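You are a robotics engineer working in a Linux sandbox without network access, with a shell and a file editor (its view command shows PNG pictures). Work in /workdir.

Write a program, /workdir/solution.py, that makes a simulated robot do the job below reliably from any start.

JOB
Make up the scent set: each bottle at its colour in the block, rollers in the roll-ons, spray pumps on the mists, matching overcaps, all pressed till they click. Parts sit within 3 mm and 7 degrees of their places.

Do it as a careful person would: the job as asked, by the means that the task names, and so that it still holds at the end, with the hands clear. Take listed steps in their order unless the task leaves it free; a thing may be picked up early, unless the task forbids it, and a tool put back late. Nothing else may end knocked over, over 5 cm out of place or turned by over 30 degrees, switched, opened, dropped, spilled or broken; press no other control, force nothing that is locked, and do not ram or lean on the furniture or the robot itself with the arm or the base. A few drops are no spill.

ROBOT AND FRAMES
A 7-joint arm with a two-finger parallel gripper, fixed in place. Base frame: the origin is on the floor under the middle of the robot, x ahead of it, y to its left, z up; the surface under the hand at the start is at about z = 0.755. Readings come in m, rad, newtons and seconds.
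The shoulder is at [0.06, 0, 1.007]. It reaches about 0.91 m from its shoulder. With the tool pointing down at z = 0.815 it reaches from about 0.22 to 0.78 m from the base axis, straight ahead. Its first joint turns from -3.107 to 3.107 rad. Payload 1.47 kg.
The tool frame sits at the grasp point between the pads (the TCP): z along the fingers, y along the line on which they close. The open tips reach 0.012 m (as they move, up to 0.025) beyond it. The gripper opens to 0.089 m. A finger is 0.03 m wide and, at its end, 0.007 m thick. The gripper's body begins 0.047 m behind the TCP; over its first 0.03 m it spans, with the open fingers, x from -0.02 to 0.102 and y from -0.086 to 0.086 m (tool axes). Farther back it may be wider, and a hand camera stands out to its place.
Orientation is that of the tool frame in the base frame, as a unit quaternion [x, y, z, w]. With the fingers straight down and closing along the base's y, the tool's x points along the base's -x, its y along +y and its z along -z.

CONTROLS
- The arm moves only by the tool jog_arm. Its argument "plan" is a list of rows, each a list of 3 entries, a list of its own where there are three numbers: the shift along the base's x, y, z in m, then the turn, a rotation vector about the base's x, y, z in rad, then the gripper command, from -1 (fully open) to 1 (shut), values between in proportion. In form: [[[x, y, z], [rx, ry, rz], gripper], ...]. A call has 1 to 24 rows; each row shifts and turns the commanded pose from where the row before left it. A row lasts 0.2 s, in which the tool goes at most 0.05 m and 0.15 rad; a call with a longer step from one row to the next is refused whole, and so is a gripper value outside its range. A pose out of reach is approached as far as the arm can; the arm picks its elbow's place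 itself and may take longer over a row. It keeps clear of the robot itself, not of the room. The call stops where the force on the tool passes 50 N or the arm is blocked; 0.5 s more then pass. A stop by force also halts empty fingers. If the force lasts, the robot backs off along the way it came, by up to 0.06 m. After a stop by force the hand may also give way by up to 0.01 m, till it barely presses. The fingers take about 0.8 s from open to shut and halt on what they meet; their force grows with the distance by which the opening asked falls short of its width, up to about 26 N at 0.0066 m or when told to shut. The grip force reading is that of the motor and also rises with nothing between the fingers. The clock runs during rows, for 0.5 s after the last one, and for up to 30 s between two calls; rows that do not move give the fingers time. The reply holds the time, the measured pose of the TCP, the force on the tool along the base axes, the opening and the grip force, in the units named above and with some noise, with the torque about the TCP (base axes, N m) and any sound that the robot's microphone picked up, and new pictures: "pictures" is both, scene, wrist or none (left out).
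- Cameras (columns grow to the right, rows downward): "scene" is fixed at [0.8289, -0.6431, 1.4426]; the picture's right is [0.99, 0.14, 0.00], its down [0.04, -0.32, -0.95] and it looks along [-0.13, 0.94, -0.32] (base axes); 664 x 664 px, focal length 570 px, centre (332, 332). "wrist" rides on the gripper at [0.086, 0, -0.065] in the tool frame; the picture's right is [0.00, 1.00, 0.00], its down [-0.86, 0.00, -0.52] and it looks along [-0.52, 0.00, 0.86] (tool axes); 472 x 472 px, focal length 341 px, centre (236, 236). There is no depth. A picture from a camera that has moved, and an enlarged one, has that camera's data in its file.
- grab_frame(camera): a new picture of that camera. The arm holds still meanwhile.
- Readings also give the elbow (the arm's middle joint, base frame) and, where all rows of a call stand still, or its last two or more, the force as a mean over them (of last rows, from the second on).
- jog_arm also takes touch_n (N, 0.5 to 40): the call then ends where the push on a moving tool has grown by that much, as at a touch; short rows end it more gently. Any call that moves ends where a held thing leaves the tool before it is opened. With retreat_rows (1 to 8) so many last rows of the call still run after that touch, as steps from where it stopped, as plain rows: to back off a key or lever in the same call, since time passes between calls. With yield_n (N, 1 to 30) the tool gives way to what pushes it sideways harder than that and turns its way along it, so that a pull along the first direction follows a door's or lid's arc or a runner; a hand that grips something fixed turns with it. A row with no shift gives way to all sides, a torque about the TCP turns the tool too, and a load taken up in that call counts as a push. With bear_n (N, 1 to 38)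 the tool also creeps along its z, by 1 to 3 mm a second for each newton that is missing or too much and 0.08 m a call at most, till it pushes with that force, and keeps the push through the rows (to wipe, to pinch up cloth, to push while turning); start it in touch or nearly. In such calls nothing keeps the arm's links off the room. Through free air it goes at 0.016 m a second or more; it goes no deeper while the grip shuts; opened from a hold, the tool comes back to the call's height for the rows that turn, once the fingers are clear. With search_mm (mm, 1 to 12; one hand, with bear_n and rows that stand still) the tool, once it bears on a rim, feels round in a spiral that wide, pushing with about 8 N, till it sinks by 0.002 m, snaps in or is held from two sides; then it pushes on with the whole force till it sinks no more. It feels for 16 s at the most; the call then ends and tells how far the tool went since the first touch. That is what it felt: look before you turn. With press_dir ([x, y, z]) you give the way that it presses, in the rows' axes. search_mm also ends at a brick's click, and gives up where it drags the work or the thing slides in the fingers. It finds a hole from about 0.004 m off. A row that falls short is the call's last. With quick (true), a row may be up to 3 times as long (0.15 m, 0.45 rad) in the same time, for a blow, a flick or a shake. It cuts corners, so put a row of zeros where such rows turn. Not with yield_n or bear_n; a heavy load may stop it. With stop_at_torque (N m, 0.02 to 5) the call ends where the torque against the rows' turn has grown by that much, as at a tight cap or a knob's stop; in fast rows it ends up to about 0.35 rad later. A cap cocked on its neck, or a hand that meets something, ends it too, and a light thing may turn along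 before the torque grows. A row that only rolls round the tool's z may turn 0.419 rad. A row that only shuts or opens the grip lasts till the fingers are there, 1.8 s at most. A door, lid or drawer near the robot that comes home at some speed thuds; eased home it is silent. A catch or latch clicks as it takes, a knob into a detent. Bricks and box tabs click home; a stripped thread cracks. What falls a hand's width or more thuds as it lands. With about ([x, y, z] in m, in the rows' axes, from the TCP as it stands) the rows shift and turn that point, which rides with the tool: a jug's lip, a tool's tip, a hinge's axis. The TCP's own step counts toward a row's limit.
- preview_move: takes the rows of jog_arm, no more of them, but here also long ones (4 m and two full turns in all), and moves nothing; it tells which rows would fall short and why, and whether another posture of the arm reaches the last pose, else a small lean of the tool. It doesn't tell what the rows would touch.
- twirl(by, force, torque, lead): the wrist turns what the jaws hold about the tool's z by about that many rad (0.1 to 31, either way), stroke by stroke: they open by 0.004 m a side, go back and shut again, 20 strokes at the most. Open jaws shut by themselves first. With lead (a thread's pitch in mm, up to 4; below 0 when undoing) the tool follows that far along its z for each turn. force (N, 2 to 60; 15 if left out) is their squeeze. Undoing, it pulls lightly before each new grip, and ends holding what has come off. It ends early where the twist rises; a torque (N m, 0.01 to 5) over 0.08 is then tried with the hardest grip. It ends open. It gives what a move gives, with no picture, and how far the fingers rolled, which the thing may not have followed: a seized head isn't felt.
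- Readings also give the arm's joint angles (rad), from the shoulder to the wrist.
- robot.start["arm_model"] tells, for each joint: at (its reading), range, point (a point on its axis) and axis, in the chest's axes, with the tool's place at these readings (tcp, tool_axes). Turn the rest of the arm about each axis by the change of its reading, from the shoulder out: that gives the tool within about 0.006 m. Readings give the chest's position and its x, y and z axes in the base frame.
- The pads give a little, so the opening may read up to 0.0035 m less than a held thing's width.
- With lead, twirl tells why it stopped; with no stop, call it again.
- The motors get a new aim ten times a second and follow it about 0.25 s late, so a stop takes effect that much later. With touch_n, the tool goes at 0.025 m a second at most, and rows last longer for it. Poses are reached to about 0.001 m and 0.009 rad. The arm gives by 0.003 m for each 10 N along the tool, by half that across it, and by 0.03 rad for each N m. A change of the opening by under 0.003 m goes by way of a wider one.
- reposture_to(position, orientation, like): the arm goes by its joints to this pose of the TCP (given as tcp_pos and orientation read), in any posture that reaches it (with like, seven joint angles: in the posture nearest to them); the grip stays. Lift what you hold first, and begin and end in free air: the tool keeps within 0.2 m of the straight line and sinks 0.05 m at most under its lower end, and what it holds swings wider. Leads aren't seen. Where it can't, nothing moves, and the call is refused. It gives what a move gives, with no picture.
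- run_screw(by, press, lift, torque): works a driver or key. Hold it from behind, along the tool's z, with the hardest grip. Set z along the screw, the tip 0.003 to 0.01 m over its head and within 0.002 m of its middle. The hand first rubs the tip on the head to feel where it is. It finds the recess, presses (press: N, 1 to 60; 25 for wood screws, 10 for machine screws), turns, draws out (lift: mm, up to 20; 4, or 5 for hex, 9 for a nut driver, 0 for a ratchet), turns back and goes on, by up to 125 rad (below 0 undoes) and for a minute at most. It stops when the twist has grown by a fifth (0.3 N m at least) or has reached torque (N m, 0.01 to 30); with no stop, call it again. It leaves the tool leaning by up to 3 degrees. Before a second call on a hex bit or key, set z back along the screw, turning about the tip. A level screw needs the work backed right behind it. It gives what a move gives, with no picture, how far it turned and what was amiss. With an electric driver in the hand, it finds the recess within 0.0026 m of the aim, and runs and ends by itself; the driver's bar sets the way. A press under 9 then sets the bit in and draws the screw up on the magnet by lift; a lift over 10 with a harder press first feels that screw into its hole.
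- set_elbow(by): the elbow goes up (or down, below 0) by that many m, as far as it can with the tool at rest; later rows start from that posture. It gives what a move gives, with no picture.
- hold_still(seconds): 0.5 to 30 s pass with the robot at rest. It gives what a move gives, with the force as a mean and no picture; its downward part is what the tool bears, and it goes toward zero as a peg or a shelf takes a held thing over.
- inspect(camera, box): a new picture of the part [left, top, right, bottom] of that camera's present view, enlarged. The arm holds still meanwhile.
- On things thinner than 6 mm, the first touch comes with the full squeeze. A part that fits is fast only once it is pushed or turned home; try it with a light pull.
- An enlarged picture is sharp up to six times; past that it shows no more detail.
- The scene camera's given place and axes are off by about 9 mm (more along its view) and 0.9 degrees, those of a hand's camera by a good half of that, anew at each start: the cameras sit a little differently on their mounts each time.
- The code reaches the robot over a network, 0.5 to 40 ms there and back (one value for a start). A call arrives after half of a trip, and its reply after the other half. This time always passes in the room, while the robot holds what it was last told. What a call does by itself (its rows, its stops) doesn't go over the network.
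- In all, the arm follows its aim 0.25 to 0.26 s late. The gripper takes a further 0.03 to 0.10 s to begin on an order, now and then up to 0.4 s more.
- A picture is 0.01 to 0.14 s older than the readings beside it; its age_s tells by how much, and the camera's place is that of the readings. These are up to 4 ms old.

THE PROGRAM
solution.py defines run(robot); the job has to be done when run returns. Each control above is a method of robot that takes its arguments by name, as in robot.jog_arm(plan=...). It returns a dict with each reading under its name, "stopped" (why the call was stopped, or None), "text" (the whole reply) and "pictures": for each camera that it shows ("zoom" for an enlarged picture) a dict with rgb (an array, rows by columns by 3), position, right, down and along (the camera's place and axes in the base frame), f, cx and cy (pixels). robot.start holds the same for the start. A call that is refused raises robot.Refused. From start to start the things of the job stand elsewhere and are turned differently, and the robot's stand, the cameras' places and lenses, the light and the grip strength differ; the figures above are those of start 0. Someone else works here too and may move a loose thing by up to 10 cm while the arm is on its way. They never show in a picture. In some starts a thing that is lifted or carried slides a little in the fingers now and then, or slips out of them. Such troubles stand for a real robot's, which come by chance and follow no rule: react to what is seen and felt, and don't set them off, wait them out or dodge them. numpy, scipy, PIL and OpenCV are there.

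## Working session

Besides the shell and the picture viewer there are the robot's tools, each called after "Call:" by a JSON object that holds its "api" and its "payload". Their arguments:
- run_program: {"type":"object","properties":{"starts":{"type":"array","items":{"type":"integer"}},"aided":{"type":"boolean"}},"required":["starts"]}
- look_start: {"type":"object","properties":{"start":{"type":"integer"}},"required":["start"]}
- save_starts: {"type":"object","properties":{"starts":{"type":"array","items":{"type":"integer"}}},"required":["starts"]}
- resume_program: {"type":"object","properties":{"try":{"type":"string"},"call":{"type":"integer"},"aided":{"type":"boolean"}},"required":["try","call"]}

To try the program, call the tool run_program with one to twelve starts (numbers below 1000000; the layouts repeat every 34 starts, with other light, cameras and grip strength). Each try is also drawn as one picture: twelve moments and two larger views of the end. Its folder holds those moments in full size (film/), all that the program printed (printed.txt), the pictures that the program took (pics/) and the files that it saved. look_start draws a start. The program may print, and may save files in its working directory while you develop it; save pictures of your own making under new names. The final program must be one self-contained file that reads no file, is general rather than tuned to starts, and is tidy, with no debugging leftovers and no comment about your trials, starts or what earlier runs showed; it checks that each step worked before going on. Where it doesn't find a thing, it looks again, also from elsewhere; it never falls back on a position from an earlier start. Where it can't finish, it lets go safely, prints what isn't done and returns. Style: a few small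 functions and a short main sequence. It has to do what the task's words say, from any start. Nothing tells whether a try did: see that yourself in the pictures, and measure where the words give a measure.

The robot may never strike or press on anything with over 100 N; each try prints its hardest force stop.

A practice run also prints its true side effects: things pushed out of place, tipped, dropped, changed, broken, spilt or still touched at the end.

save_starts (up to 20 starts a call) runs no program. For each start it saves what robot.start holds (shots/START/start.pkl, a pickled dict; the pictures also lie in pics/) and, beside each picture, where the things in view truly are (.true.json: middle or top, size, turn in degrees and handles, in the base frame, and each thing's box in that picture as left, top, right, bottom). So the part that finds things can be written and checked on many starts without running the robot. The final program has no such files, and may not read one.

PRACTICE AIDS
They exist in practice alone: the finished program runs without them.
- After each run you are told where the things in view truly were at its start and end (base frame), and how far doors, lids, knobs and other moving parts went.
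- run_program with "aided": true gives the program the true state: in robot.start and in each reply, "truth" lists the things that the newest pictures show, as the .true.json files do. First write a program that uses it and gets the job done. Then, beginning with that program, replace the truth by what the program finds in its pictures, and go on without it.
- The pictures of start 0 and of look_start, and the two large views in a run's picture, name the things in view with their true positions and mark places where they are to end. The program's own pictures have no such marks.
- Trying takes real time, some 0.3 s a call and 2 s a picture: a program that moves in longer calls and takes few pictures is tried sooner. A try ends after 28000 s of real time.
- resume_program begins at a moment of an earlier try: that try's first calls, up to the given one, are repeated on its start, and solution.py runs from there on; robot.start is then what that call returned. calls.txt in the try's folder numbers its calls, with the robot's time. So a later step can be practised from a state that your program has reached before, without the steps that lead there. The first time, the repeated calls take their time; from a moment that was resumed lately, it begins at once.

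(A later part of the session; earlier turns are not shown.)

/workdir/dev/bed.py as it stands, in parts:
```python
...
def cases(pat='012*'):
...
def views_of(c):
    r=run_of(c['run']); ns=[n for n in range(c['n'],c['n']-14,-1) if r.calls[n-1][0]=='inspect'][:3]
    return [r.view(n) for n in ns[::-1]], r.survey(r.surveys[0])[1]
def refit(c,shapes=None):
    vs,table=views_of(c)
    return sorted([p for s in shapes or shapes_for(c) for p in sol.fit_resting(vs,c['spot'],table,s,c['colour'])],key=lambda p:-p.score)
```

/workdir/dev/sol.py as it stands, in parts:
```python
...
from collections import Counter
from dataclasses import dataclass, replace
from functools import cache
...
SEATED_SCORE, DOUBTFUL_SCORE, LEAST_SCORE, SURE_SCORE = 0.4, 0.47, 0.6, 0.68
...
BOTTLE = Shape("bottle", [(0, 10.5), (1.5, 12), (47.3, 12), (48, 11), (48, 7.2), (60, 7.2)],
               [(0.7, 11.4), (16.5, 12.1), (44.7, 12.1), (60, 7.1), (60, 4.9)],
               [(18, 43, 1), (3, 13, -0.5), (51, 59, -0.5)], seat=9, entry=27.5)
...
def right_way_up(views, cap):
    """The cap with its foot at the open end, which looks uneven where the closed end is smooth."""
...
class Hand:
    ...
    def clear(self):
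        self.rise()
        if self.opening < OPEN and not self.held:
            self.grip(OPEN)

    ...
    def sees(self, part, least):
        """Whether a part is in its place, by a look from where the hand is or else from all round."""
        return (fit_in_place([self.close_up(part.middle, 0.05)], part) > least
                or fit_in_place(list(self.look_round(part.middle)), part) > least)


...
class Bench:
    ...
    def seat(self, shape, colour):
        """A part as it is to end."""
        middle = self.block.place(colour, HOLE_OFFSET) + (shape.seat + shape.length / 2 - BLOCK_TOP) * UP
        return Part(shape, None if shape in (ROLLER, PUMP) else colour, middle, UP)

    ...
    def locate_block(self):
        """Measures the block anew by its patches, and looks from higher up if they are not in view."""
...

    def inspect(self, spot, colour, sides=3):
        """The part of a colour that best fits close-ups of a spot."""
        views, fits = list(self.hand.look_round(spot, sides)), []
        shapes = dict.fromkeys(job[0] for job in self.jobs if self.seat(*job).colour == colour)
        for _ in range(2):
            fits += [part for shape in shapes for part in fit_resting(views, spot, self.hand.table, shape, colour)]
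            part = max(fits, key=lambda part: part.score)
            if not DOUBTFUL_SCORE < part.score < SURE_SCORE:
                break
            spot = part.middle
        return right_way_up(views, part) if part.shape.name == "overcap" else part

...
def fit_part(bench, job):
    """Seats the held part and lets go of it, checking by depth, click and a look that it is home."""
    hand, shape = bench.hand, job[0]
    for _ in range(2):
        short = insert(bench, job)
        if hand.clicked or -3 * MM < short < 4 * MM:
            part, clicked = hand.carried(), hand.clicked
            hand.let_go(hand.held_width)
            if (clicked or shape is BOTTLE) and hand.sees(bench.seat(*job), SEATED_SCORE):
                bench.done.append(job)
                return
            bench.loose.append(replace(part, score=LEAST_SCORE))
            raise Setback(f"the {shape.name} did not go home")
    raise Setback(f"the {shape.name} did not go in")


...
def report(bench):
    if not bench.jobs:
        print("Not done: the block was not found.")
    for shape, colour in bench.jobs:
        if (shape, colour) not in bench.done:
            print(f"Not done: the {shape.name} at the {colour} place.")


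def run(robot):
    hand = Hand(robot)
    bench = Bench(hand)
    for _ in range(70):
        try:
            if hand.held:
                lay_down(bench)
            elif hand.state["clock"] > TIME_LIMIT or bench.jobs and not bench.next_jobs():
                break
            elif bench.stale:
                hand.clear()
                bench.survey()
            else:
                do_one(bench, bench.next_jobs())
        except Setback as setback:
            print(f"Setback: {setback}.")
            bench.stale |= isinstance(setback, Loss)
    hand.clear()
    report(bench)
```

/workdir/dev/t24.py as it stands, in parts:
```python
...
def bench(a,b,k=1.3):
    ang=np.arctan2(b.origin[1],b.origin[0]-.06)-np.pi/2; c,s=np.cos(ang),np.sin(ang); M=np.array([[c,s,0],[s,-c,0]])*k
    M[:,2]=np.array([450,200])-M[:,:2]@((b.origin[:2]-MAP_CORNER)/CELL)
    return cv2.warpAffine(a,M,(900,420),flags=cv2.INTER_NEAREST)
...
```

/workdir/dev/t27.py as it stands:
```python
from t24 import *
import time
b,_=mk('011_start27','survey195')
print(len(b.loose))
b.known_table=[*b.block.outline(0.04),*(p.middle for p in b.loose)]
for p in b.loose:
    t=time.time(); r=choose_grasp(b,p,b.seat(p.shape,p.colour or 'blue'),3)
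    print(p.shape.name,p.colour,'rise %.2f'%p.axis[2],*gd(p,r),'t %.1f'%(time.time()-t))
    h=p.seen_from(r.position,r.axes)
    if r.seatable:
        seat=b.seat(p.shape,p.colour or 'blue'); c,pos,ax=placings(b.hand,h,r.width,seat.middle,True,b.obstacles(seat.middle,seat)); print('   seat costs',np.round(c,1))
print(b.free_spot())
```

View /tmp/m.png

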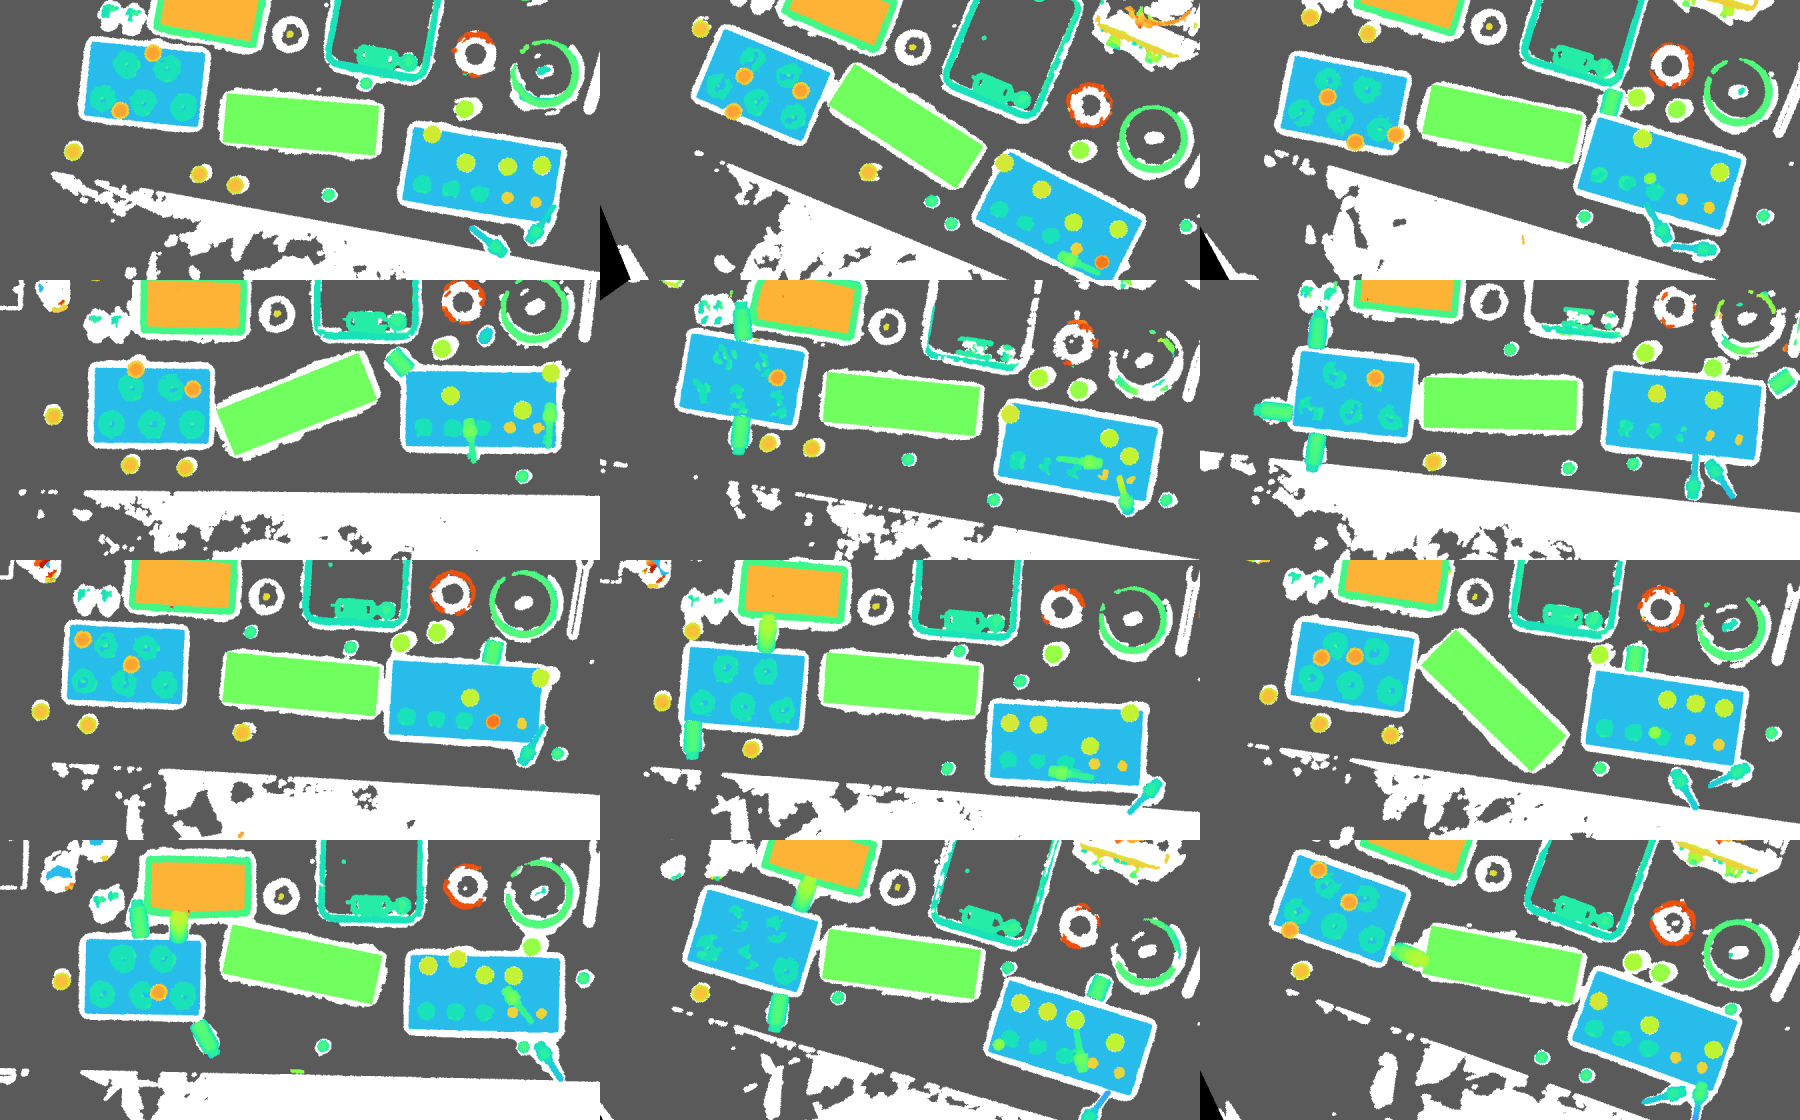

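```bash
cd /workdir/dev; cat > ed2.py <<'E'
s=open('sol.py').read()
def rep(a,b,n=1):
    global s
    assert s.count(a)==n,(s.count(a),a); s=s.replace(a,b)
rep('''    def inspect(self, spot, colour, sides=3):''','''    def shows(self, job):
        """Whether a part is seen in its seat, if need be after the block has been measured anew."""
        if self.hand.sees(self.seat(*job), SEATED_SCORE):
            return True
        self.locate_block()
        return self.hand.sees(self.seat(*job), SEATED_SCORE)

    def inspect(self, spot, colour, sides=3):''')
rep("(clicked or shape is BOTTLE) and hand.sees(bench.seat(*job), SEATED_SCORE):","(clicked or shape is BOTTLE) and bench.shows(job):")
rep('''    hand.clear()
    report(bench)''','''    with suppress(Setback):
        hand.clear()
    report(bench)''')
rep("from dataclasses import","from contextlib import suppress\nfrom dataclasses import")
open('sol.py','w').write(s)
E
python ed2.py; cat > t47.py <<'E'
from bed import *
from multiprocessing import Pool
C=[c for c in cases() if c['true'] and c['ok'] and (c['shape']=='overca' and (c['tilt']>45) or c['colour'] is None and c['sc']<0.72) or not c['true'] and c['sc']>0.505]
def job(c):
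    P=refit(c); p=P[0]; vs,table=views_of(c)
    q=right_way_up(vs,p) if p.shape.name=='overcap' else p
    return c,p.shape.name,p.score,q is not p,q.middle,q.axis
if __name__=='__main__':
    with Pool(2) as P: R=P.map(job,C)
    for k in ('overca','roller','spray'):
        print(k,' '.join('%s/%d:%.2f%s%s'%(c['run'][-2:],c['n'],s,'F' if fl else '','' if np.linalg.norm(m-c['tm'])<.003 else ' ERR') for c,n,s,fl,m,a in R if c['true'] and c['shape']==k))
    print('false',sorted([(round(float(s),2),n[:3]) for c,n,s,fl,m,a in R if not c['true']])[::-1][:10])
E
time OMP_NUM_THREADS=1 python t47.py; OMP_NUM_THREADS=1 python t27.py 2>&1 | tail -5; cat ../solution.py
```

```text
overca 37/92:0.92 38/92:0.90F 38/868:0.91 40/104:0.92F 40/576:0.74 40/625:0.79 40/674:0.78 40/723:0.74 40/817:0.78 42/80:0.93 42/512:0.94 48/116:0.88 48/590:0.91 60/80:0.74
roller 34/152:0.68 34/527:0.57 37/158:0.68 38/458:0.63 39/170:0.68 42/146:0.68 46/146:0.71 48/176:0.70 48/349:0.68 50/533:0.67 50/665:0.69 50/687:0.63 60/236:0.70 60/254:0.65 60/260:0.69
spray 35/194:0.64 42/188:0.68 60/230:0.64 60/864:0.67 60/902:0.65 60/919:0.67 60/934:0.63 60/950:0.67 60/960:0.65 60/975:0.61
false [(0.57, 'spr'), (0.57, 'spr'), (0.56, 'spr'), (0.56, 'spr'), (0.55, 'spr'), (0.55, 'rol'), (0.54, 'spr'), (0.54, 'spr'), (0.54, 'spr'), (0.54, 'rol')]
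roller None rise 1.00 cost 1.21 direct w 14 tilt 8 roll 0 a -7 [ 3.   0.  22.5] t 0.9
   seat costs [0.  0.  0.  0.  0.  0.  0.1 0.1 0.1 0.1 inf inf 0.1 0.1 0.1 0.1 0.  0.  0.  0.  0.  0.  0.  0. ]
spray pump None rise 0.00 cost 2.49 direct w 19 tilt 40 roll -15 a 53 [-4.   0.  35.5] t 0.5
   seat costs [0.1 0.1 0.1 0.1 0.1 0.1 0.1 inf inf inf inf inf inf inf inf 0.1 0.1 0.1 0.1 0.1 0.1 0.1 0.  0. ]
[0.3 0.4 0.8]
import sys; sys.path.insert(0,'/workdir/dev')
from wrap import run
real	1m4.326s
user	1m52.836s
sys	0m2.160s
```

Call:
{"api": "run_program", "payload": {"starts": [70,75,77,78,79,81,83,85,86,87,88,89], "aided": true}}

```text
start 70: the program ran to its end; ended at 973 s after 701 calls; force stops 0; side effects: none; picture: runs/013_start70/film.png
truly, at the start (base frame, m): walnut scent block middle [0.378, 0.444, 0.768], turned -13.0 degrees; pink scent bottle middle [0.24, 0.676, 0.794], turned 114.0 degrees; blue scent bottle middle [0.196, 0.509, 0.785], turned 67.0 degrees; yellow scent bottle middle [0.289, 0.623, 0.794], turned -20.0 degrees; purple scent bottle middle [0.092, 0.599, 0.785], turned -150.0 degrees; green scent bottle middle [0.13, 0.77, 0.785], turned -113.0 degrees; roller ball plug middle [0.624, 0.357, 0.767], turned 77.0 degrees; spray pump middle [0.579, 0.156, 0.773], turned -162.0 degrees; roller ball plug middle [0.57, 0.085, 0.767], turned 150.0 degrees; spray pump middle [0.626, 0.113, 0.773], turned 120.0 degrees; roller ball plug middle [0.459, 0.202, 0.767], turned -154.0 degrees; pink overcap middle [0.645, 0.221, 0.78], turned -45.0 degrees; blue overcap middle [0.478, 0.35, 0.767], turned 50.0 degrees; yellow overcap middle [0.694, 0.172, 0.78], turned -22.0 degrees; purple overcap middle [0.572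, 0.381, 0.773], turned -132.0 degrees; green overcap middle [0.64, 0.292, 0.771], turned -22.0 degrees
truly, at the end (base frame, m): walnut scent block middle [0.378, 0.444, 0.768], turned -13.0 degrees; pink scent bottle middle [0.283, 0.478, 0.794], turned 98.0 degrees; blue scent bottle middle [0.332, 0.467, 0.794], turned 16.0 degrees; yellow scent bottle middle [0.381, 0.456, 0.794], turned -36.0 degrees; purple scent bottle middle [0.43, 0.446, 0.794], turned 134.0 degrees; green scent bottle middle [0.478, 0.434, 0.794], turned -159.0 degrees; pink overcap middle [0.283, 0.478, 0.829], turned -29.0 degrees; blue overcap middle [0.332, 0.467, 0.831], turned -87.0 degrees; yellow overcap middle [0.381, 0.456, 0.829], turned -8.0 degrees; purple overcap middle [0.43, 0.446, 0.831], turned -178.0 degrees; green overcap middle [0.478, 0.434, 0.829], turned -37.0 degrees; small funnel middle [0.449, 0.598, 0.78], turned -45.0 degrees; scent bottle board middle [0.211, 0.64, 0.762], turned -52.0 degrees; empty spare bottle middle [0.328, 0.711, 0.79], turned -5.0 degrees; empty spare bottle middle [0.386, 0.711, 0.79], turned 115.0 degrees; bottle rack middle [0.357, 0.711, 0.766], turned -45.0 degrees

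start 75: the program ran to its end; ended at 983 s after 748 calls; force stops 0; side effects: none; picture: runs/013_start75/film.png
truly, at the start (base frame, m): walnut scent block middle [0.402, 0.382, 0.768], turned -39.0 degrees; pink scent bottle middle [0.219, 0.62, 0.794], turned -48.0 degrees; blue scent bottle middle [0.308, 0.341, 0.785], turned -58.0 degrees; yellow scent bottle middle [0.228, 0.573, 0.794], turned 55.0 degrees; purple scent bottle middle [0.097, 0.549, 0.785], turned -174.0 degrees; green scent bottle middle [0.133, 0.518, 0.785], turned 43.0 degrees; roller ball plug middle [0.367, 0.302, 0.767], turned 79.0 degrees; spray pump middle [0.581, 0.075, 0.766], turned -66.0 degrees; roller ball plug middle [0.485, 0.148, 0.767], turned 163.0 degrees; spray pump middle [0.606, 0.06, 0.77], turned -22.0 degrees; roller ball plug middle [0.577, 0.0, 0.767], turned -45.0 degrees; pink overcap middle [0.69, 0.186, 0.771], turned 64.0 degrees; blue overcap middle [0.621, 0.283, 0.773], turned -68.0 degrees; yellow overcap middle [0.68, 0.115, 0.78], turned -45.0 degrees; purple overcap middle [0.574, 0.221, 0.782], turned -45.0 degrees; green overcap middle [0.609, 0.186, 0.78], turned -45.0 degrees
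truly, at the end (base frame, m): walnut scent block middle [0.402, 0.382, 0.768], turned -39.0 degrees; pink scent bottle middle [0.332, 0.456, 0.794], turned -63.0 degrees; blue scent bottle middle [0.371, 0.423, 0.794], turned 7.0 degrees; yellow scent bottle middle [0.409, 0.392, 0.794], turned 25.0 degrees; purple scent bottle middle [0.448, 0.36, 0.794], turned 112.0 degrees; green scent bottle middle [0.487, 0.328, 0.794], turned -46.0 degrees; pink overcap middle [0.332, 0.456, 0.829], turned 151.0 degrees; blue overcap middle [0.371, 0.423, 0.831], turned -44.0 degrees; yellow overcap middle [0.409, 0.392, 0.829], turned 45.0 degrees; purple overcap middle [0.448, 0.36, 0.831], turned -15.0 degrees; green overcap middle [0.487, 0.328, 0.829], turned -74.0 degrees; small funnel middle [0.449, 0.527, 0.78], turned -45.0 degrees; empty spare bottle middle [0.328, 0.64, 0.79], turned -5.0 degrees; scent bottle board middle [0.219, 0.573, 0.762], turned -48.0 degrees; empty spare bottle middle [0.386, 0.64, 0.79], turned 115.0 degrees; bottle rack middle [0.357, 0.64, 0.766], turned -45.0 degrees
Setback: the overcap is no longer where it was.

start 77: the program ran to its end; ended at 961 s after 686 calls; force stops 0; side effects: none; picture: runs/013_start77/film.png
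truly, at the start (base frame, m): walnut scent block middle [0.44, 0.396, 0.768], turned -46.0 degrees; pink scent bottle middle [0.263, 0.64, 0.794], turned -46.0 degrees; blue scent bottle middle [0.363, 0.336, 0.785], turned -174.0 degrees; yellow scent bottle middle [0.312, 0.59, 0.794], turned -46.0 degrees; purple scent bottle middle [0.206, 0.463, 0.785], turned 7.0 degrees; green scent bottle middle [0.125, 0.567, 0.785], turned 8.0 degrees; roller ball plug middle [0.589, 0.356, 0.767], turned 98.0 degrees; spray pump middle [0.67, 0.104, 0.8], turned -45.0 degrees; roller ball plug middle [0.469, 0.229, 0.767], turned -115.0 degrees; spray pump middle [0.624, 0.033, 0.764], turned -51.0 degrees; roller ball plug middle [0.787, 0.037, 0.767], turned -167.0 degrees; pink overcap middle [0.716, 0.15, 0.78], turned -45.0 degrees; blue overcap middle [0.575, 0.306, 0.767], turned 46.0 degrees; yellow overcap middle [0.759, 0.132, 0.78], turned 103.0 degrees; purple overcap middle [0.688, 0.291, 0.773], turned 10.0 degrees; green overcap middle [0.68, 0.185, 0.78], turned -45.0 degrees
truly, at the end (base frame, m): walnut scent block middle [0.44, 0.396, 0.768], turned -46.0 degrees; pink scent bottle middle [0.38, 0.477, 0.794], turned -61.0 degrees; blue scent bottle middle [0.414, 0.441, 0.794], turned -110.0 degrees; yellow scent bottle middle [0.449, 0.405, 0.794], turned -62.0 degrees; purple scent bottle middle [0.484, 0.369, 0.794], turned -83.0 degrees; green scent bottle middle [0.519, 0.332, 0.794], turned -96.0 degrees; pink overcap middle [0.38, 0.477, 0.829], turned 45.0 degrees; blue overcap middle [0.414, 0.441, 0.831], turned -90.0 degrees; yellow overcap middle [0.449, 0.405, 0.829], turned -167.0 degrees; purple overcap middle [0.484, 0.369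, 0.831], turned -3.0 degrees; green overcap middle [0.519, 0.332, 0.829], turned 0.0 degrees; small funnel middle [0.52, 0.527, 0.78], turned -45.0 degrees; empty spare bottle middle [0.457, 0.64, 0.79], turned 115.0 degrees; empty spare bottle middle [0.399, 0.64, 0.79], turned -5.0 degrees; kitchen scale tare button middle [0.66, 0.371, 0.774], slid to -0.0 (shut 0.0, open 0.002); bottle rack middle [0.428, 0.64, 0.766], turned -45.0 degrees
truly, parts that move: kitchen scale tare button slides from 0 (shut) to 2 (open) mm: -0 at the start, -0 to -0 on the way, -0 at the end
Setback: the fingers met something on the way.

start 78: the program ran to its end; ended at 1501 s after 995 calls; force stops 0; side effects: scent sage cap on the floor; picture: runs/013_start78/film.png
truly, at the start (base frame, m): walnut scent block middle [0.326, 0.416, 0.768], turned -24.0 degrees; pink scent bottle middle [0.111, 0.623, 0.794], turned -89.0 degrees; blue scent bottle middle [0.145, 0.418, 0.785], turned 100.0 degrees; yellow scent bottle middle [0.213, 0.567, 0.794], turned -23.0 degrees; purple scent bottle middle [0.101, 0.493, 0.785], turned 122.0 degrees; green scent bottle middle [0.003, 0.672, 0.785], turned 155.0 degrees; roller ball plug middle [0.502, 0.322, 0.767], turned 40.0 degrees; spray pump middle [0.52, 0.057, 0.764], turned -159.0 degrees; roller ball plug middle [0.388, 0.217, 0.767], turned -124.0 degrees; spray pump middle [0.582, 0.05, 0.773], turned 77.0 degrees; roller ball plug middle [0.685, 0.17, 0.767], turned 57.0 degrees; pink overcap middle [0.616, 0.279, 0.771], turned 27.0 degrees; blue overcap middle [0.504, 0.222, 0.782], turned 155.0 degrees; yellow overcap middle [0.656, 0.077, 0.78], turned 111.0 degrees; purple overcap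 middle [0.583, 0.25, 0.767], turned -40.0 degrees; green overcap middle [0.578, 0.174, 0.78], turned -40.0 degrees
truly, at the end (base frame, m): walnut scent block middle [0.324, 0.41, 0.768], turned -27.0 degrees; pink scent bottle middle [0.24, 0.466, 0.794], turned -106.0 degrees; blue scent bottle middle [0.285, 0.444, 0.794], turned 155.0 degrees; yellow scent bottle middle [0.33, 0.421, 0.794], turned -50.0 degrees; purple scent bottle middle [0.374, 0.398, 0.794], turned 27.0 degrees; green scent bottle middle [0.418, 0.376, 0.794], turned 116.0 degrees; spray pump middle [0.374, 0.398, 0.806], turned 132.0 degrees; roller ball plug middle [0.418, 0.376, 0.828], turned 87.0 degrees; pink overcap middle [0.24, 0.466, 0.829], turned 87.0 degrees; blue overcap middle [0.285, 0.444, 0.831], turned 156.0 degrees; yellow overcap middle [0.33, 0.421, 0.829], turned 111.0 degrees; purple overcap middle [0.387, 0.256, 0.767], turned -59.0 degrees; green overcap middle [0.255, 0.228, 0.012], turned 93.0 degrees; closure board middle [0.558, 0.15, 0.782], turned -40.0 degrees; lab beaker middle [0.657, 0.354, 0.802], turned -45.0 degrees; kitchen scale middle [0.576, 0.506, 0.764], turned -45.0 degrees
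Setback: the part slipped out of the fingers.
Setback: the overcap did not go in.
Setback: the overcap did not go in.
Setback: the overcap did not go in.
Setback: the overcap did not go in.
GUARD stop

start 79: the program ran to its end; ended at 821 s after 599 calls; force stops 0; side effects: none; picture: runs/013_start79/film.png
truly, at the start (base frame, m): walnut scent block middle [0.453, 0.371, 0.768], turned -52.0 degrees; pink scent bottle middle [0.234, 0.633, 0.794], turned -74.0 degrees; blue scent bottle middle [0.238, 0.386, 0.785], turned -92.0 degrees; yellow scent bottle middle [0.251, 0.586, 0.794], turned -42.0 degrees; purple scent bottle middle [0.107, 0.509, 0.785], turned -103.0 degrees; green scent bottle middle [0.13, 0.608, 0.794], turned -42.0 degrees; roller ball plug middle [0.443, 0.172, 0.767], turned -69.0 degrees; spray pump middle [0.583, 0.038, 0.764], turned -126.0 degrees; roller ball plug middle [0.532, 0.062, 0.767], turned 66.0 degrees; spray pump middle [0.662, -0.049, 0.764], turned 57.0 degrees; roller ball plug middle [0.498, 0.099, 0.767], turned 47.0 degrees; pink overcap middle [0.667, 0.1, 0.78], turned -114.0 degrees; blue overcap middle [0.574, 0.221, 0.782], turned -45.0 degrees; yellow overcap middle [0.786, 0.07, 0.771], turned 115.0 degrees; purple overcap middle [0.7, 0.207, 0.773], turned 92.0 degrees; green overcap middle [0.645, 0.15, 0.78], turned -45.0 degrees
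truly, at the end (base frame, m): walnut scent block middle [0.453, 0.371, 0.768], turned -52.0 degrees; pink scent bottle middle [0.402, 0.458, 0.794], turned -88.0 degrees; blue scent bottle middle [0.433, 0.418, 0.794], turned -44.0 degrees; yellow scent bottle middle [0.463, 0.379, 0.794], turned -73.0 degrees; purple scent bottle middle [0.494, 0.339, 0.794], turned -88.0 degrees; green scent bottle middle [0.525, 0.3, 0.794], turned -102.0 degrees; pink overcap middle [0.402, 0.458, 0.829], turned -25.0 degrees; blue overcap middle [0.433, 0.418, 0.831], turned -45.0 degrees; yellow overcap middle [0.463, 0.379, 0.829], turned -141.0 degrees; purple overcap middle [0.494, 0.339, 0.831], turned 31.0 degrees; green overcap middle [0.525, 0.3, 0.829], turned 31.0 degrees; small funnel middle [0.484, 0.492, 0.78], turned -45.0 degrees; kitchen scale tare button middle [0.625, 0.335, 0.774], slid to -0.0 (shut 0.0, open 0.002); kitchen scale middle [0.647, 0.435, 0.764], turned -45.0 degrees; empty spare bottle middle [0.421, 0.605, 0.79], turned 115.0 degrees; broken old cap middle [0.565, 0.58, 0.763], turned -45.0 degrees
truly, parts that move: kitchen scale tare button slides from 0 (shut) to 2 (open) mm: -0 at the start, -0 to -0 on the way, -0 at the end

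start 81: the program ran to its end; ended at 1283 s after 968 calls; force stops 0; side effects: none; picture: runs/013_start81/film.png
truly, at the start (base frame, m): walnut scent block middle [0.406, 0.468, 0.768], turned -33.0 degrees; pink scent bottle middle [0.27, 0.761, 0.767], turned -47.0 degrees; blue scent bottle middle [0.197, 0.547, 0.785], turned -168.0 degrees; yellow scent bottle middle [0.25, 0.666, 0.794], turned -147.0 degrees; purple scent bottle middle [0.172, 0.653, 0.794], turned -26.0 degrees; green scent bottle middle [0.089, 0.667, 0.785], turned 117.0 degrees; roller ball plug middle [0.763, 0.265, 0.767], turned 157.0 degrees; spray pump middle [0.619, 0.214, 0.773], turned 179.0 degrees; roller ball plug middle [0.714, 0.106, 0.767], turned 62.0 degrees; spray pump middle [0.596, 0.137, 0.764], turned -40.0 degrees; roller ball plug middle [0.47, 0.268, 0.767], turned -102.0 degrees; pink overcap middle [0.706, 0.307, 0.767], turned 128.0 degrees; blue overcap middle [0.588, 0.434, 0.773], turned -137.0 degrees; yellow overcap middle [0.709, 0.202, 0.78], turned -77.0 degrees; purple overcap middle [0.647, 0.406, 0.773], turned 19.0 degrees; green overcap middle [0.633, 0.279, 0.78], turned 114.0 degrees
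truly, at the end (base frame, m): walnut scent block middle [0.406, 0.467, 0.768], turned -33.0 degrees; pink scent bottle middle [0.329, 0.532, 0.794], turned -63.0 degrees; blue scent bottle middle [0.37, 0.504, 0.794], turned 116.0 degrees; yellow scent bottle middle [0.413, 0.477, 0.794], turned -159.0 degrees; purple scent bottle middle [0.455, 0.45, 0.794], turned 4.0 degrees; green scent bottle middle [0.495, 0.422, 0.794], turned 14.0 degrees; pink overcap middle [0.329, 0.532, 0.829], turned 120.0 degrees; blue overcap middle [0.37, 0.504, 0.831], turned -33.0 degrees; yellow overcap middle [0.413, 0.477, 0.829], turned 86.0 degrees; purple overcap middle [0.455, 0.45, 0.831], turned 6.0 degrees; green overcap middle [0.495, 0.422, 0.829], turned 115.0 degrees; small funnel middle [0.484, 0.633, 0.78], turned -45.0 degrees; kitchen scale tare button middle [0.625, 0.477, 0.774], slid to -0.0 (shut 0.0, open 0.002); scent bottle board middle [0.238, 0.66, 0.762], turned -44.0 degrees; kitchen scale middle [0.647, 0.577, 0.764], turned -45.0 degrees; empty spare bottle middle [0.421, 0.746, 0.79], turned 115.0 degrees
truly, parts that move: kitchen scale tare button slides from 0 (shut) to 2 (open) mm: -0 at the start, -0 to -0 on the way, -0 at the end
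Setback: the part slipped out of the fingers.
Setback: the part slipped out of the fingers.

start 83: the program ran to its end; ended at 1040 s after 735 calls; force stops 0; side effects: none; picture: runs/013_start83/film.png
truly, at the start (base frame, m): walnut scent block middle [0.373, 0.364, 0.768], turned -37.0 degrees; pink scent bottle middle [0.133, 0.623, 0.794], turned -42.0 degrees; blue scent bottle middle [0.155, 0.408, 0.767], turned 38.0 degrees; yellow scent bottle middle [0.215, 0.574, 0.794], turned 137.0 degrees; purple scent bottle middle [0.144, 0.559, 0.794], turned -50.0 degrees; green scent bottle middle [-0.003, 0.627, 0.785], turned 100.0 degrees; roller ball plug middle [0.505, 0.089, 0.776], turned 165.0 degrees; spray pump middle [0.538, 0.051, 0.8], turned -48.0 degrees; roller ball plug middle [0.349, 0.183, 0.767], turned -106.0 degrees; spray pump middle [0.573, -0.002, 0.773], turned 107.0 degrees; roller ball plug middle [0.698, -0.009, 0.767], turned -121.0 degrees; pink overcap middle [0.661, 0.136, 0.771], turned -148.0 degrees; blue overcap middle [0.494, 0.268, 0.767], turned -10.0 degrees; yellow overcap middle [0.622, 0.028, 0.78], turned -101.0 degrees; purple overcap middle [0.525, 0.14, 0.782], turned -132.0 degrees; green overcap middle [0.579, 0.235, 0.771], turned -155.0 degrees
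truly, at the end (base frame, m): walnut scent block middle [0.373, 0.364, 0.768], turned -37.0 degrees; pink scent bottle middle [0.3, 0.434, 0.794], turned -73.0 degrees; blue scent bottle middle [0.34, 0.404, 0.794], turned 81.0 degrees; yellow scent bottle middle [0.381, 0.374, 0.794], turned 62.0 degrees; purple scent bottle middle [0.42, 0.344, 0.794], turned -82.0 degrees; green scent bottle middle [0.461, 0.314, 0.794], turned -9.0 degrees; pink overcap middle [0.3, 0.434, 0.829], turned -59.0 degrees; blue overcap middle [0.34, 0.404, 0.831], turned -77.0 degrees; yellow overcap middle [0.381, 0.374, 0.829], turned -116.0 degrees; purple overcap middle [0.42, 0.344, 0.831], turned -131.0 degrees; green overcap middle [0.461, 0.314, 0.829], turned 177.0 degrees; small funnel middle [0.413, 0.492, 0.78], turned -45.0 degrees; empty spare bottle middle [0.351, 0.605, 0.79], turned 115.0 degrees; empty spare bottle middle [0.292, 0.605, 0.79], turned -5.0 degrees; bottle rack middle [0.321, 0.605, 0.766], turned -45.0 degrees; kitchen scale tare button middle [0.554, 0.335, 0.774], slid to -0.0 (shut 0.0, open 0.002)
truly, parts that move: kitchen scale tare button slides from 0 (shut) to 2 (open) mm: -0 at the start, -0 to -0 on the way, -0 at the end

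start 85: the program ran to its end; ended at 922 s after 665 calls; force stops 0; side effects: none; picture: runs/013_start85/film.png
truly, at the start (base frame, m): walnut scent block middle [0.415, 0.397, 0.768], turned 157.0 degrees; pink scent bottle middle [0.26, 0.672, 0.785], turned 167.0 degrees; blue scent bottle middle [0.255, 0.474, 0.785], turned 54.0 degrees; yellow scent bottle middle [0.263, 0.557, 0.794], turned 171.0 degrees; purple scent bottle middle [0.145, 0.52, 0.794], turned -150.0 degrees; green scent bottle middle [0.123, 0.579, 0.794], turned 135.0 degrees; roller ball plug middle [0.763, 0.072, 0.767], turned 177.0 degrees; spray pump middle [0.56, 0.1, 0.764], turned -139.0 degrees; roller ball plug middle [0.291, 0.363, 0.767], turned -88.0 degrees; spray pump middle [0.606, 0.065, 0.764], turned 128.0 degrees; roller ball plug middle [0.789, 0.1, 0.767], turned -168.0 degrees; pink overcap middle [0.667, 0.185, 0.78], turned -134.0 degrees; blue overcap middle [0.604, 0.344, 0.773], turned 55.0 degrees; yellow overcap middle [0.716, 0.15, 0.78], turned -45.0 degrees; purple overcap middle [0.682, 0.294, 0.773], turned -110.0 degrees; green overcap middle [0.645, 0.221, 0.78], turned -45.0 degrees
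truly, at the end (base frame, m): walnut scent block middle [0.415, 0.397, 0.768], turned 157.0 degrees; pink scent bottle middle [0.503, 0.348, 0.794], turned 138.0 degrees; blue scent bottle middle [0.456, 0.368, 0.794], turned -20.0 degrees; yellow scent bottle middle [0.41, 0.387, 0.794], turned 97.0 degrees; purple scent bottle middle [0.365, 0.406, 0.794], turned -165.0 degrees; green scent bottle middle [0.319, 0.425, 0.794], turned 44.0 degrees; pink overcap middle [0.503, 0.348, 0.829], turned -60.0 degrees; blue overcap middle [0.456, 0.368, 0.831], turned 12.0 degrees; yellow overcap middle [0.41, 0.387, 0.829], turned -45.0 degrees; purple overcap middle [0.365, 0.406, 0.831], turned -140.0 degrees; green overcap middle [0.319, 0.425, 0.829], turned -44.0 degrees; small funnel middle [0.484, 0.562, 0.78], turned -45.0 degrees; kitchen scale tare button middle [0.625, 0.406, 0.774], slid to -0.0 (shut 0.0, open 0.002); scent bottle board middle [0.176, 0.576, 0.762], turned -51.0 degrees; empty spare bottle middle [0.363, 0.675, 0.79], turned -5.0 degrees; empty spare bottle middle [0.422, 0.675, 0.79], turned 115.0 degrees
truly, parts that move: kitchen scale tare button slides from 0 (shut) to 2 (open) mm: -0 at the start, -0 to -0 on the way, -0 at the end

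start 86: the program ran to its end; ended at 974 s after 677 calls; force stops 0; side effects: none; picture: runs/013_start86/film.png
truly, at the start (base frame, m): walnut scent block middle [0.292, 0.446, 0.768], turned -46.0 degrees; pink scent bottle middle [0.18, 0.716, 0.776], turned -178.0 degrees; blue scent bottle middle [0.174, 0.56, 0.794], turned 99.0 degrees; yellow scent bottle middle [0.189, 0.633, 0.794], turned 120.0 degrees; purple scent bottle middle [0.105, 0.494, 0.785], turned -161.0 degrees; green scent bottle middle [0.038, 0.776, 0.785], turned -58.0 degrees; roller ball plug middle [0.671, 0.135, 0.767], turned 2.0 degrees; spray pump middle [0.479, 0.16, 0.773], turned 168.0 degrees; spray pump middle [0.511, 0.066, 0.764], turned 54.0 degrees; roller ball plug middle [0.598, 0.301, 0.767], turned -42.0 degrees; pink overcap middle [0.583, 0.231, 0.78], turned -33.0 degrees; blue overcap middle [0.454, 0.314, 0.782], turned 170.0 degrees; yellow overcap middle [0.585, 0.171, 0.78], turned -46.0 degrees; purple overcap middle [0.555, 0.353, 0.773], turned 27.0 degrees; green overcap middle [0.559, 0.31, 0.767], turned -45.0 degrees; closure board middle [0.516, 0.234, 0.782], turned -45.0 degrees
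truly, at the end (base frame, m): walnut scent block middle [0.292, 0.447, 0.768], turned -46.0 degrees; blue scent bottle middle [0.265, 0.491, 0.794], turned 127.0 degrees; yellow scent bottle middle [0.301, 0.455, 0.794], turned 105.0 degrees; purple scent bottle middle [0.335, 0.42, 0.794], turned -146.0 degrees; green scent bottle middle [0.369, 0.383, 0.794], turned -101.0 degrees; pink overcap middle [0.231, 0.527, 0.829], turned 39.0 degrees; blue overcap middle [0.265, 0.491, 0.831], turned -156.0 degrees; yellow overcap middle [0.301, 0.455, 0.829], turned 13.0 degrees; purple overcap middle [0.335, 0.42, 0.831], turned -3.0 degrees; green overcap middle [0.369, 0.383, 0.829], turned 30.0 degrees; kitchen scale tare button middle [0.519, 0.441, 0.774], slid to -0.0 (shut 0.0, open 0.002); closure board middle [0.516, 0.234, 0.782], turned -45.0 degrees; small funnel middle [0.378, 0.598, 0.78], turned -45.0 degrees; lab beaker middle [0.622, 0.389, 0.802], turned -45.0 degrees; kitchen scale middle [0.541, 0.541, 0.764], turned -45.0 degrees; broken old cap middle [0.459, 0.686, 0.763], turned -45.0 degrees
truly, parts that move: dropper teat slides from 0 (shut) to 2 (open) mm: -0 at the start, -0 to -0 on the way, -0 at the end; kitchen scale tare button slides from 0 (shut) to 2 (open) mm: -0 at the start, -0 to -0 on the way, -0 at the end

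start 87: the program ran to its end; ended at 890 s after 648 calls; force stops 0; side effects: none; picture: runs/013_start87/film.png
truly, at the start (base frame, m): walnut scent block middle [0.37, 0.385, 0.768], turned 103.0 degrees; pink scent bottle middle [0.22, 0.657, 0.785], turned 121.0 degrees; blue scent bottle middle [0.17, 0.412, 0.785], turned 35.0 degrees; yellow scent bottle middle [0.294, 0.595, 0.775], turned 51.0 degrees; purple scent bottle middle [0.158, 0.474, 0.785], turned 123.0 degrees; green scent bottle middle [0.042, 0.629, 0.785], turned -96.0 degrees; roller ball plug middle [0.578, 0.228, 0.776], turned -131.0 degrees; spray pump middle [0.6, 0.104, 0.8], turned -45.0 degrees; roller ball plug middle [0.541, 0.331, 0.767], turned -68.0 degrees; spray pump middle [0.616, 0.05, 0.773], turned 47.0 degrees; roller ball plug middle [0.615, -0.01, 0.767], turned 83.0 degrees; pink overcap middle [0.686, 0.175, 0.771], turned 120.0 degrees; blue overcap middle [0.539, 0.256, 0.782], turned -45.0 degrees; yellow overcap middle [0.655, 0.135, 0.78], turned 54.0 degrees; purple overcap middle [0.614, 0.294, 0.773], turned -154.0 degrees; green overcap middle [0.61, 0.185, 0.78], turned -45.0 degrees
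truly, at the end (base frame, m): walnut scent block middle [0.37, 0.385, 0.768], turned 103.0 degrees; pink scent bottle middle [0.382, 0.286, 0.794], turned 111.0 degrees; blue scent bottle middle [0.37, 0.334, 0.794], turned 6.0 degrees; yellow scent bottle middle [0.359, 0.383, 0.794], turned -180.0 degrees; purple scent bottle middle [0.346, 0.432, 0.794], turned 121.0 degrees; green scent bottle middle [0.335, 0.48, 0.794], turned -120.0 degrees; pink overcap middle [0.382, 0.286, 0.829], turned 179.0 degrees; blue overcap middle [0.37, 0.334, 0.831], turned -30.0 degrees; yellow overcap middle [0.359, 0.383, 0.829], turned 115.0 degrees; purple overcap middle [0.346, 0.432, 0.831], turned -110.0 degrees; green overcap middle [0.335, 0.48, 0.829], turned 11.0 degrees; kitchen scale tare button middle [0.59, 0.371, 0.774], slid to -0.0 (shut 0.0, open 0.002); closure board middle [0.587, 0.161, 0.782], turned -45.0 degrees; small funnel middle [0.449, 0.527, 0.78], turned -45.0 degrees; kitchen scale middle [0.612, 0.47, 0.764], turned -45.0 degrees; lab beaker middle [0.693, 0.318, 0.802], turned -45.0 degrees
truly, parts that move: kitchen scale tare button slides from 0 (shut) to 2 (open) mm: -0 at the start, -0 to -0 on the way, -0 at the end

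start 88: the program ran to its end; ended at 975 s after 752 calls; force stops 0; side effects: none; picture: runs/013_start88/film.png
truly, at the start (base frame, m): walnut scent block middle [0.298, 0.508, 0.768], turned -48.0 degrees; pink scent bottle middle [0.052, 0.737, 0.794], turned 161.0 degrees; blue scent bottle middle [-0.017, 0.601, 0.785], turned 0.0 degrees; yellow scent bottle middle [0.169, 0.675, 0.794], turned -40.0 degrees; purple scent bottle middle [0.03, 0.652, 0.794], turned -148.0 degrees; green scent bottle middle [-0.041, 0.75, 0.785], turned -33.0 degrees; roller ball plug middle [0.649, 0.141, 0.767], turned 113.0 degrees; spray pump middle [0.419, 0.151, 0.764], turned -164.0 degrees; roller ball plug middle [0.198, 0.427, 0.767], turned 64.0 degrees; spray pump middle [0.493, 0.12, 0.764], turned 25.0 degrees; roller ball plug middle [0.559, 0.341, 0.767], turned 105.0 degrees; pink overcap middle [0.515, 0.216, 0.78], turned 74.0 degrees; blue overcap middle [0.473, 0.411, 0.773], turned 49.0 degrees; yellow overcap middle [0.609, 0.263, 0.771], turned -159.0 degrees; purple overcap middle [0.425, 0.354, 0.782], turned 19.0 degrees; green overcap middle [0.524, 0.368, 0.771], turned 125.0 degrees
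truly, at the end (base frame, m): walnut scent block middle [0.298, 0.508, 0.768], turned -48.0 degrees; pink scent bottle middle [0.24, 0.591, 0.794], turned 147.0 degrees; blue scent bottle middle [0.274, 0.553, 0.794], turned 16.0 degrees; yellow scent bottle middle [0.308, 0.516, 0.794], turned -54.0 degrees; purple scent bottle middle [0.341, 0.479, 0.794], turned -133.0 degrees; green scent bottle middle [0.374, 0.442, 0.794], turned -19.0 degrees; pink overcap middle [0.24, 0.591, 0.829], turned 119.0 degrees; blue overcap middle [0.274, 0.553, 0.831], turned 94.0 degrees; yellow overcap middle [0.308, 0.516, 0.829], turned -98.0 degrees; purple overcap middle [0.341, 0.479, 0.831], turned 49.0 degrees; green overcap middle [0.374, 0.442, 0.829], turned 154.0 degrees; kitchen scale tare button middle [0.483, 0.477, 0.774], slid to -0.0 (shut 0.0, open 0.002); lab beaker middle [0.587, 0.424, 0.802], turned -45.0 degrees; kitchen scale middle [0.505, 0.576, 0.764], turned -45.0 degrees; small funnel middle [0.343, 0.633, 0.78], turned -45.0 degrees; closure board middle [0.477, 0.268, 0.782], turned -46.0 degrees
truly, parts that move: kitchen scale tare button slides from 0 (shut) to 2 (open) mm: -0 at the start, -0 to -0 on the way, -0 at the end
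Setback: the roller is no longer where it was.

start 89: the program ran to its end; ended at 1213 s after 874 calls; force stops 0; side effects: none; picture: runs/013_start89/film.png
truly, at the start (base frame, m): walnut scent block middle [0.471, 0.417, 0.768], turned -46.0 degrees; pink scent bottle middle [0.309, 0.697, 0.767], turned -39.0 degrees; blue scent bottle middle [0.252, 0.507, 0.794], turned 180.0 degrees; yellow scent bottle middle [0.283, 0.593, 0.794], turned -90.0 degrees; purple scent bottle middle [0.131, 0.528, 0.785], turned -137.0 degrees; green scent bottle middle [0.145, 0.688, 0.785], turned -90.0 degrees; roller ball plug middle [0.493, 0.224, 0.767], turned 121.0 degrees; spray pump middle [0.648, 0.044, 0.764], turned -105.0 degrees; roller ball plug middle [0.81, 0.011, 0.767], turned 7.0 degrees; spray pump middle [0.727, 0.064, 0.773], turned 111.0 degrees; roller ball plug middle [0.44, 0.247, 0.767], turned -124.0 degrees; pink overcap middle [0.782, 0.171, 0.767], turned 129.0 degrees; blue overcap middle [0.625, 0.318, 0.773], turned -95.0 degrees; yellow overcap middle [0.751, 0.115, 0.78], turned -45.0 degrees; purple overcap middle [0.691, 0.277, 0.773], turned 155.0 degrees; green overcap middle [0.714, 0.194, 0.78], turned -79.0 degrees
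truly, at the end (base frame, m): walnut scent block middle [0.468, 0.411, 0.768], turned -49.0 degrees; pink scent bottle middle [0.412, 0.495, 0.794], turned -135.0 degrees; blue scent bottle middle [0.445, 0.457, 0.794], turned -153.0 degrees; yellow scent bottle middle [0.478, 0.419, 0.794], turned -134.0 degrees; purple scent bottle middle [0.51, 0.382, 0.794], turned -110.0 degrees; green scent bottle middle [0.543, 0.344, 0.794], turned -149.0 degrees; pink overcap middle [0.412, 0.495, 0.829], turned 0.0 degrees; blue overcap middle [0.445, 0.457, 0.831], turned -49.0 degrees; yellow overcap middle [0.478, 0.419, 0.829], turned 30.0 degrees; purple overcap middle [0.51, 0.382, 0.831], turned -127.0 degrees; green overcap middle [0.543, 0.344, 0.829], turned -116.0 degrees; empty spare bottle middle [0.398, 0.64, 0.79], turned -5.0 degrees; small funnel middle [0.52, 0.527, 0.78], turned -45.0 degrees; empty spare bottle middle [0.457, 0.64, 0.79], turned 115.0 degrees; bottle rack middle [0.428, 0.64, 0.766], turned -45.0 degrees; empty spare bottle middle [0.428, 0.669, 0.79], turned 75.0 degrees
Setback: the bottle did not go in.
Setback: the fingers met something on the way.
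Setback: the part slipped out of the fingers.
```

```bash
cd /workdir/dev; python lg.py 013_start78 | cut -c1-170
```

```text
542 GRASP overca green [578.1 174. 779.9] ax 0 sc 0.64 cost 0.03 direct w 25 tilt 0 roll 0 a 0 [1. -0. 10.5] t 2.8
552 reposture_to {} heard thud, thud, thud | left the tool; the commanded pose is now the | F [0. -0.3 0. ] z 959.3
552 SETBACK the part slipped out of the fingers
670 flipped
697 flipped
706 flipped
724 flipped
733 SURVEY cpu 37 table 754.5 3 loose; missing [('green', 'overcap')]
805 GRASP overca purple [384.8 251.3 766.8] ax 89 sc 0.93 cost 0.94 direct w 25 tilt 36 roll -0 a 53 [3. -0. 20.5] t 0.7
820 SLID overca purple [372.7 398.7 921. ] ax 1 sc 0.93 shift [-1.5 0.9 -7.3] ang 1.4 ~purple overcap d[-2.3 1.7 -7. ] tilt 2
823 {t3} | 1: T | F [0.3 0. 1.5] z 871.9
824 {t3} | 1: T | F [0.4 -0.2 0.8] z 872.0
825 INSERT overcap purple short 23.2 False
832 held overca purple [373.9 397.1 928.1] ax 0 sc 0.93 ~purple overcap d[-2.1 2.1 -6.9] tilt 3
835 {t3} | 2: T | F [-0.4 0. 0.7] z 859.9
836 {t3} | 1: T | F [0.1 0.2 1.6] z 859.9
837 INSERT overcap purple short 10.7 False
837 SETBACK the overcap did not go in
839 held overca purple [374.4 395.7 923.4] ax 1 sc 0.93 ~purple overcap d[-1.6 1.7 -6.6] tilt 3
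842 {t3} | 5: T | F [-1. -0.9 1.2] z 784.1
855 fit [383. 255.6 765.3] -> overca purple [388.5 258.2 766.4] ax 89 sc 0.91 3 ~purple overcap d[-0.5 0.2 -0.6] tilt 90
855 LAID DOWN
855 GRASP overca purple [388.5 258.2 766.4] ax 89 sc 0.91 cost 1.21 direct w 25 tilt 29 roll -0 a 60 [4. -0. 19.5] t 0.7
869 SLID overca purple [369. 401.1 921.3] ax 10 sc 0.91 shift [-4.8 3.3 -7.6] ang 10.0 ~purple overcap d[-6. 4.1 -7.7] tilt 1
872 {t3} | 1: T | F [0.4 0. 1.1] z 871.3
873 {t3} | 1: T | F [0.6 -0.2 0.5] z 871.4
874 INSERT overcap purple short 22.2 False
881 held overca purple [373.5 397.8 928.2] ax 0 sc 0.91 ~purple overcap d[-4.5 2.8 -8.8] tilt 11
884 {t3} | 1: T | F [0.6 -0.1 0.6] z 871.8
885 {t3} | 1: T | F [0.4 0.4 1.4] z 871.9
886 INSERT overcap purple short 22.7 False
886 SETBACK the overcap did not go in
888 held overca purple [373.6 396.4 925.4] ax 0 sc 0.91 ~purple overcap d[-5.4 3.4 -8.6] tilt 11
891 {t3} | 5: T | F [0.4 -0.2 1.4] z 786.6
904 fit [384.6 253.3 764.5] -> overca purple [387.8 259.2 767.2] ax 90 sc 0.91 3 ~purple overcap d[-0.2 0.2 0.2] tilt 90
904 LAID DOWN
904 GRASP overca purple [387.8 259.2 767.2] ax 90 sc 0.91 cost 1.02 direct w 25 tilt 37 roll -0 a 53 [4. 0. 19.5] t 0.7
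918 SLID overca purple [372. 398.9 920.8] ax 1 sc 0.91 shift [-1.8 1.2 -7.2] ang 1.5 ~purple overcap d[-2. 1.9 -7.2] tilt 1
921 {t3} | 2: T | F [-0.1 -0.2 0.8] z 857.2
922 {t3} | 1: T | F [0.6 -0.5 1.1] z 857.2
923 INSERT overcap purple short 10.1 False
930 held overca purple [374.2 397.7 928.5] ax 0 sc 0.91 ~purple overcap d[-1.8 1.7 -7.5] tilt 2
934 {t3} | 2: T | F [-0.6 -0.5 0.8] z 857.6
935 {t3} | 1: T | F [-0.8 -0.4 0.9] z 857.6
936 INSERT overcap purple short 10.2 False
936 SETBACK the overcap did not go in
938 held overca purple [373.7 397.6 924.5] ax 0 sc 0.91 ~purple overcap d[-2.3 1.6 -6.5] tilt 2
941 {t3} | 5: T | F [0.2 0. 1.7] z 785.3
954 fit [384.3 251.7 766. ] -> overca purple [389.9 254.8 767. ] ax 89 sc 0.92 3 ~purple overcap d[-0.1 -0.2 0. ] tilt 89
954 LAID DOWN
954 GRASP overca purple [389.9 254.8 767. ] ax 89 sc 0.92 cost 1.00 direct w 25 tilt 36 roll -0 a 53 [4. -0. 19.5] t 0.6
968 SLID overca purple [371.9 398.8 923.1] ax 2 sc 0.92 shift [-1.8 1.2 -5.2] ang 1.6 ~purple overcap d[-2.1 1.8 -4.9] tilt 1
971 {t3} | 2: T | F [0. 1.8 0.6] z 857.7
972 {t3} | 1: T | F [0. 0.1 -0.2] z 857.7
973 INSERT overcap purple short 12.3 False
980 held overca purple [373.7 397.8 927.5] ax 0 sc 0.92 ~purple overcap d[-2.3 1.8 -5.5] tilt 3
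983 {t3} | 2: T | F [-0.2 0. 0.9] z 858.1
984 {t3} | 1: T | F [-0.1 -0.5 1.6] z 858.1
985 INSERT overcap purple short 12.6 False
985 SETBACK the overcap did not go in
987 held overca purple [373.3 397.2 923.4] ax 0 sc 0.92 ~purple overcap d[-2.7 1.2 -4.6] tilt 3
990 {t3} | 5: T | F [1. -0.1 0.9] z 785.2
995 GUARD
995 END cpu 158 real 2664
```

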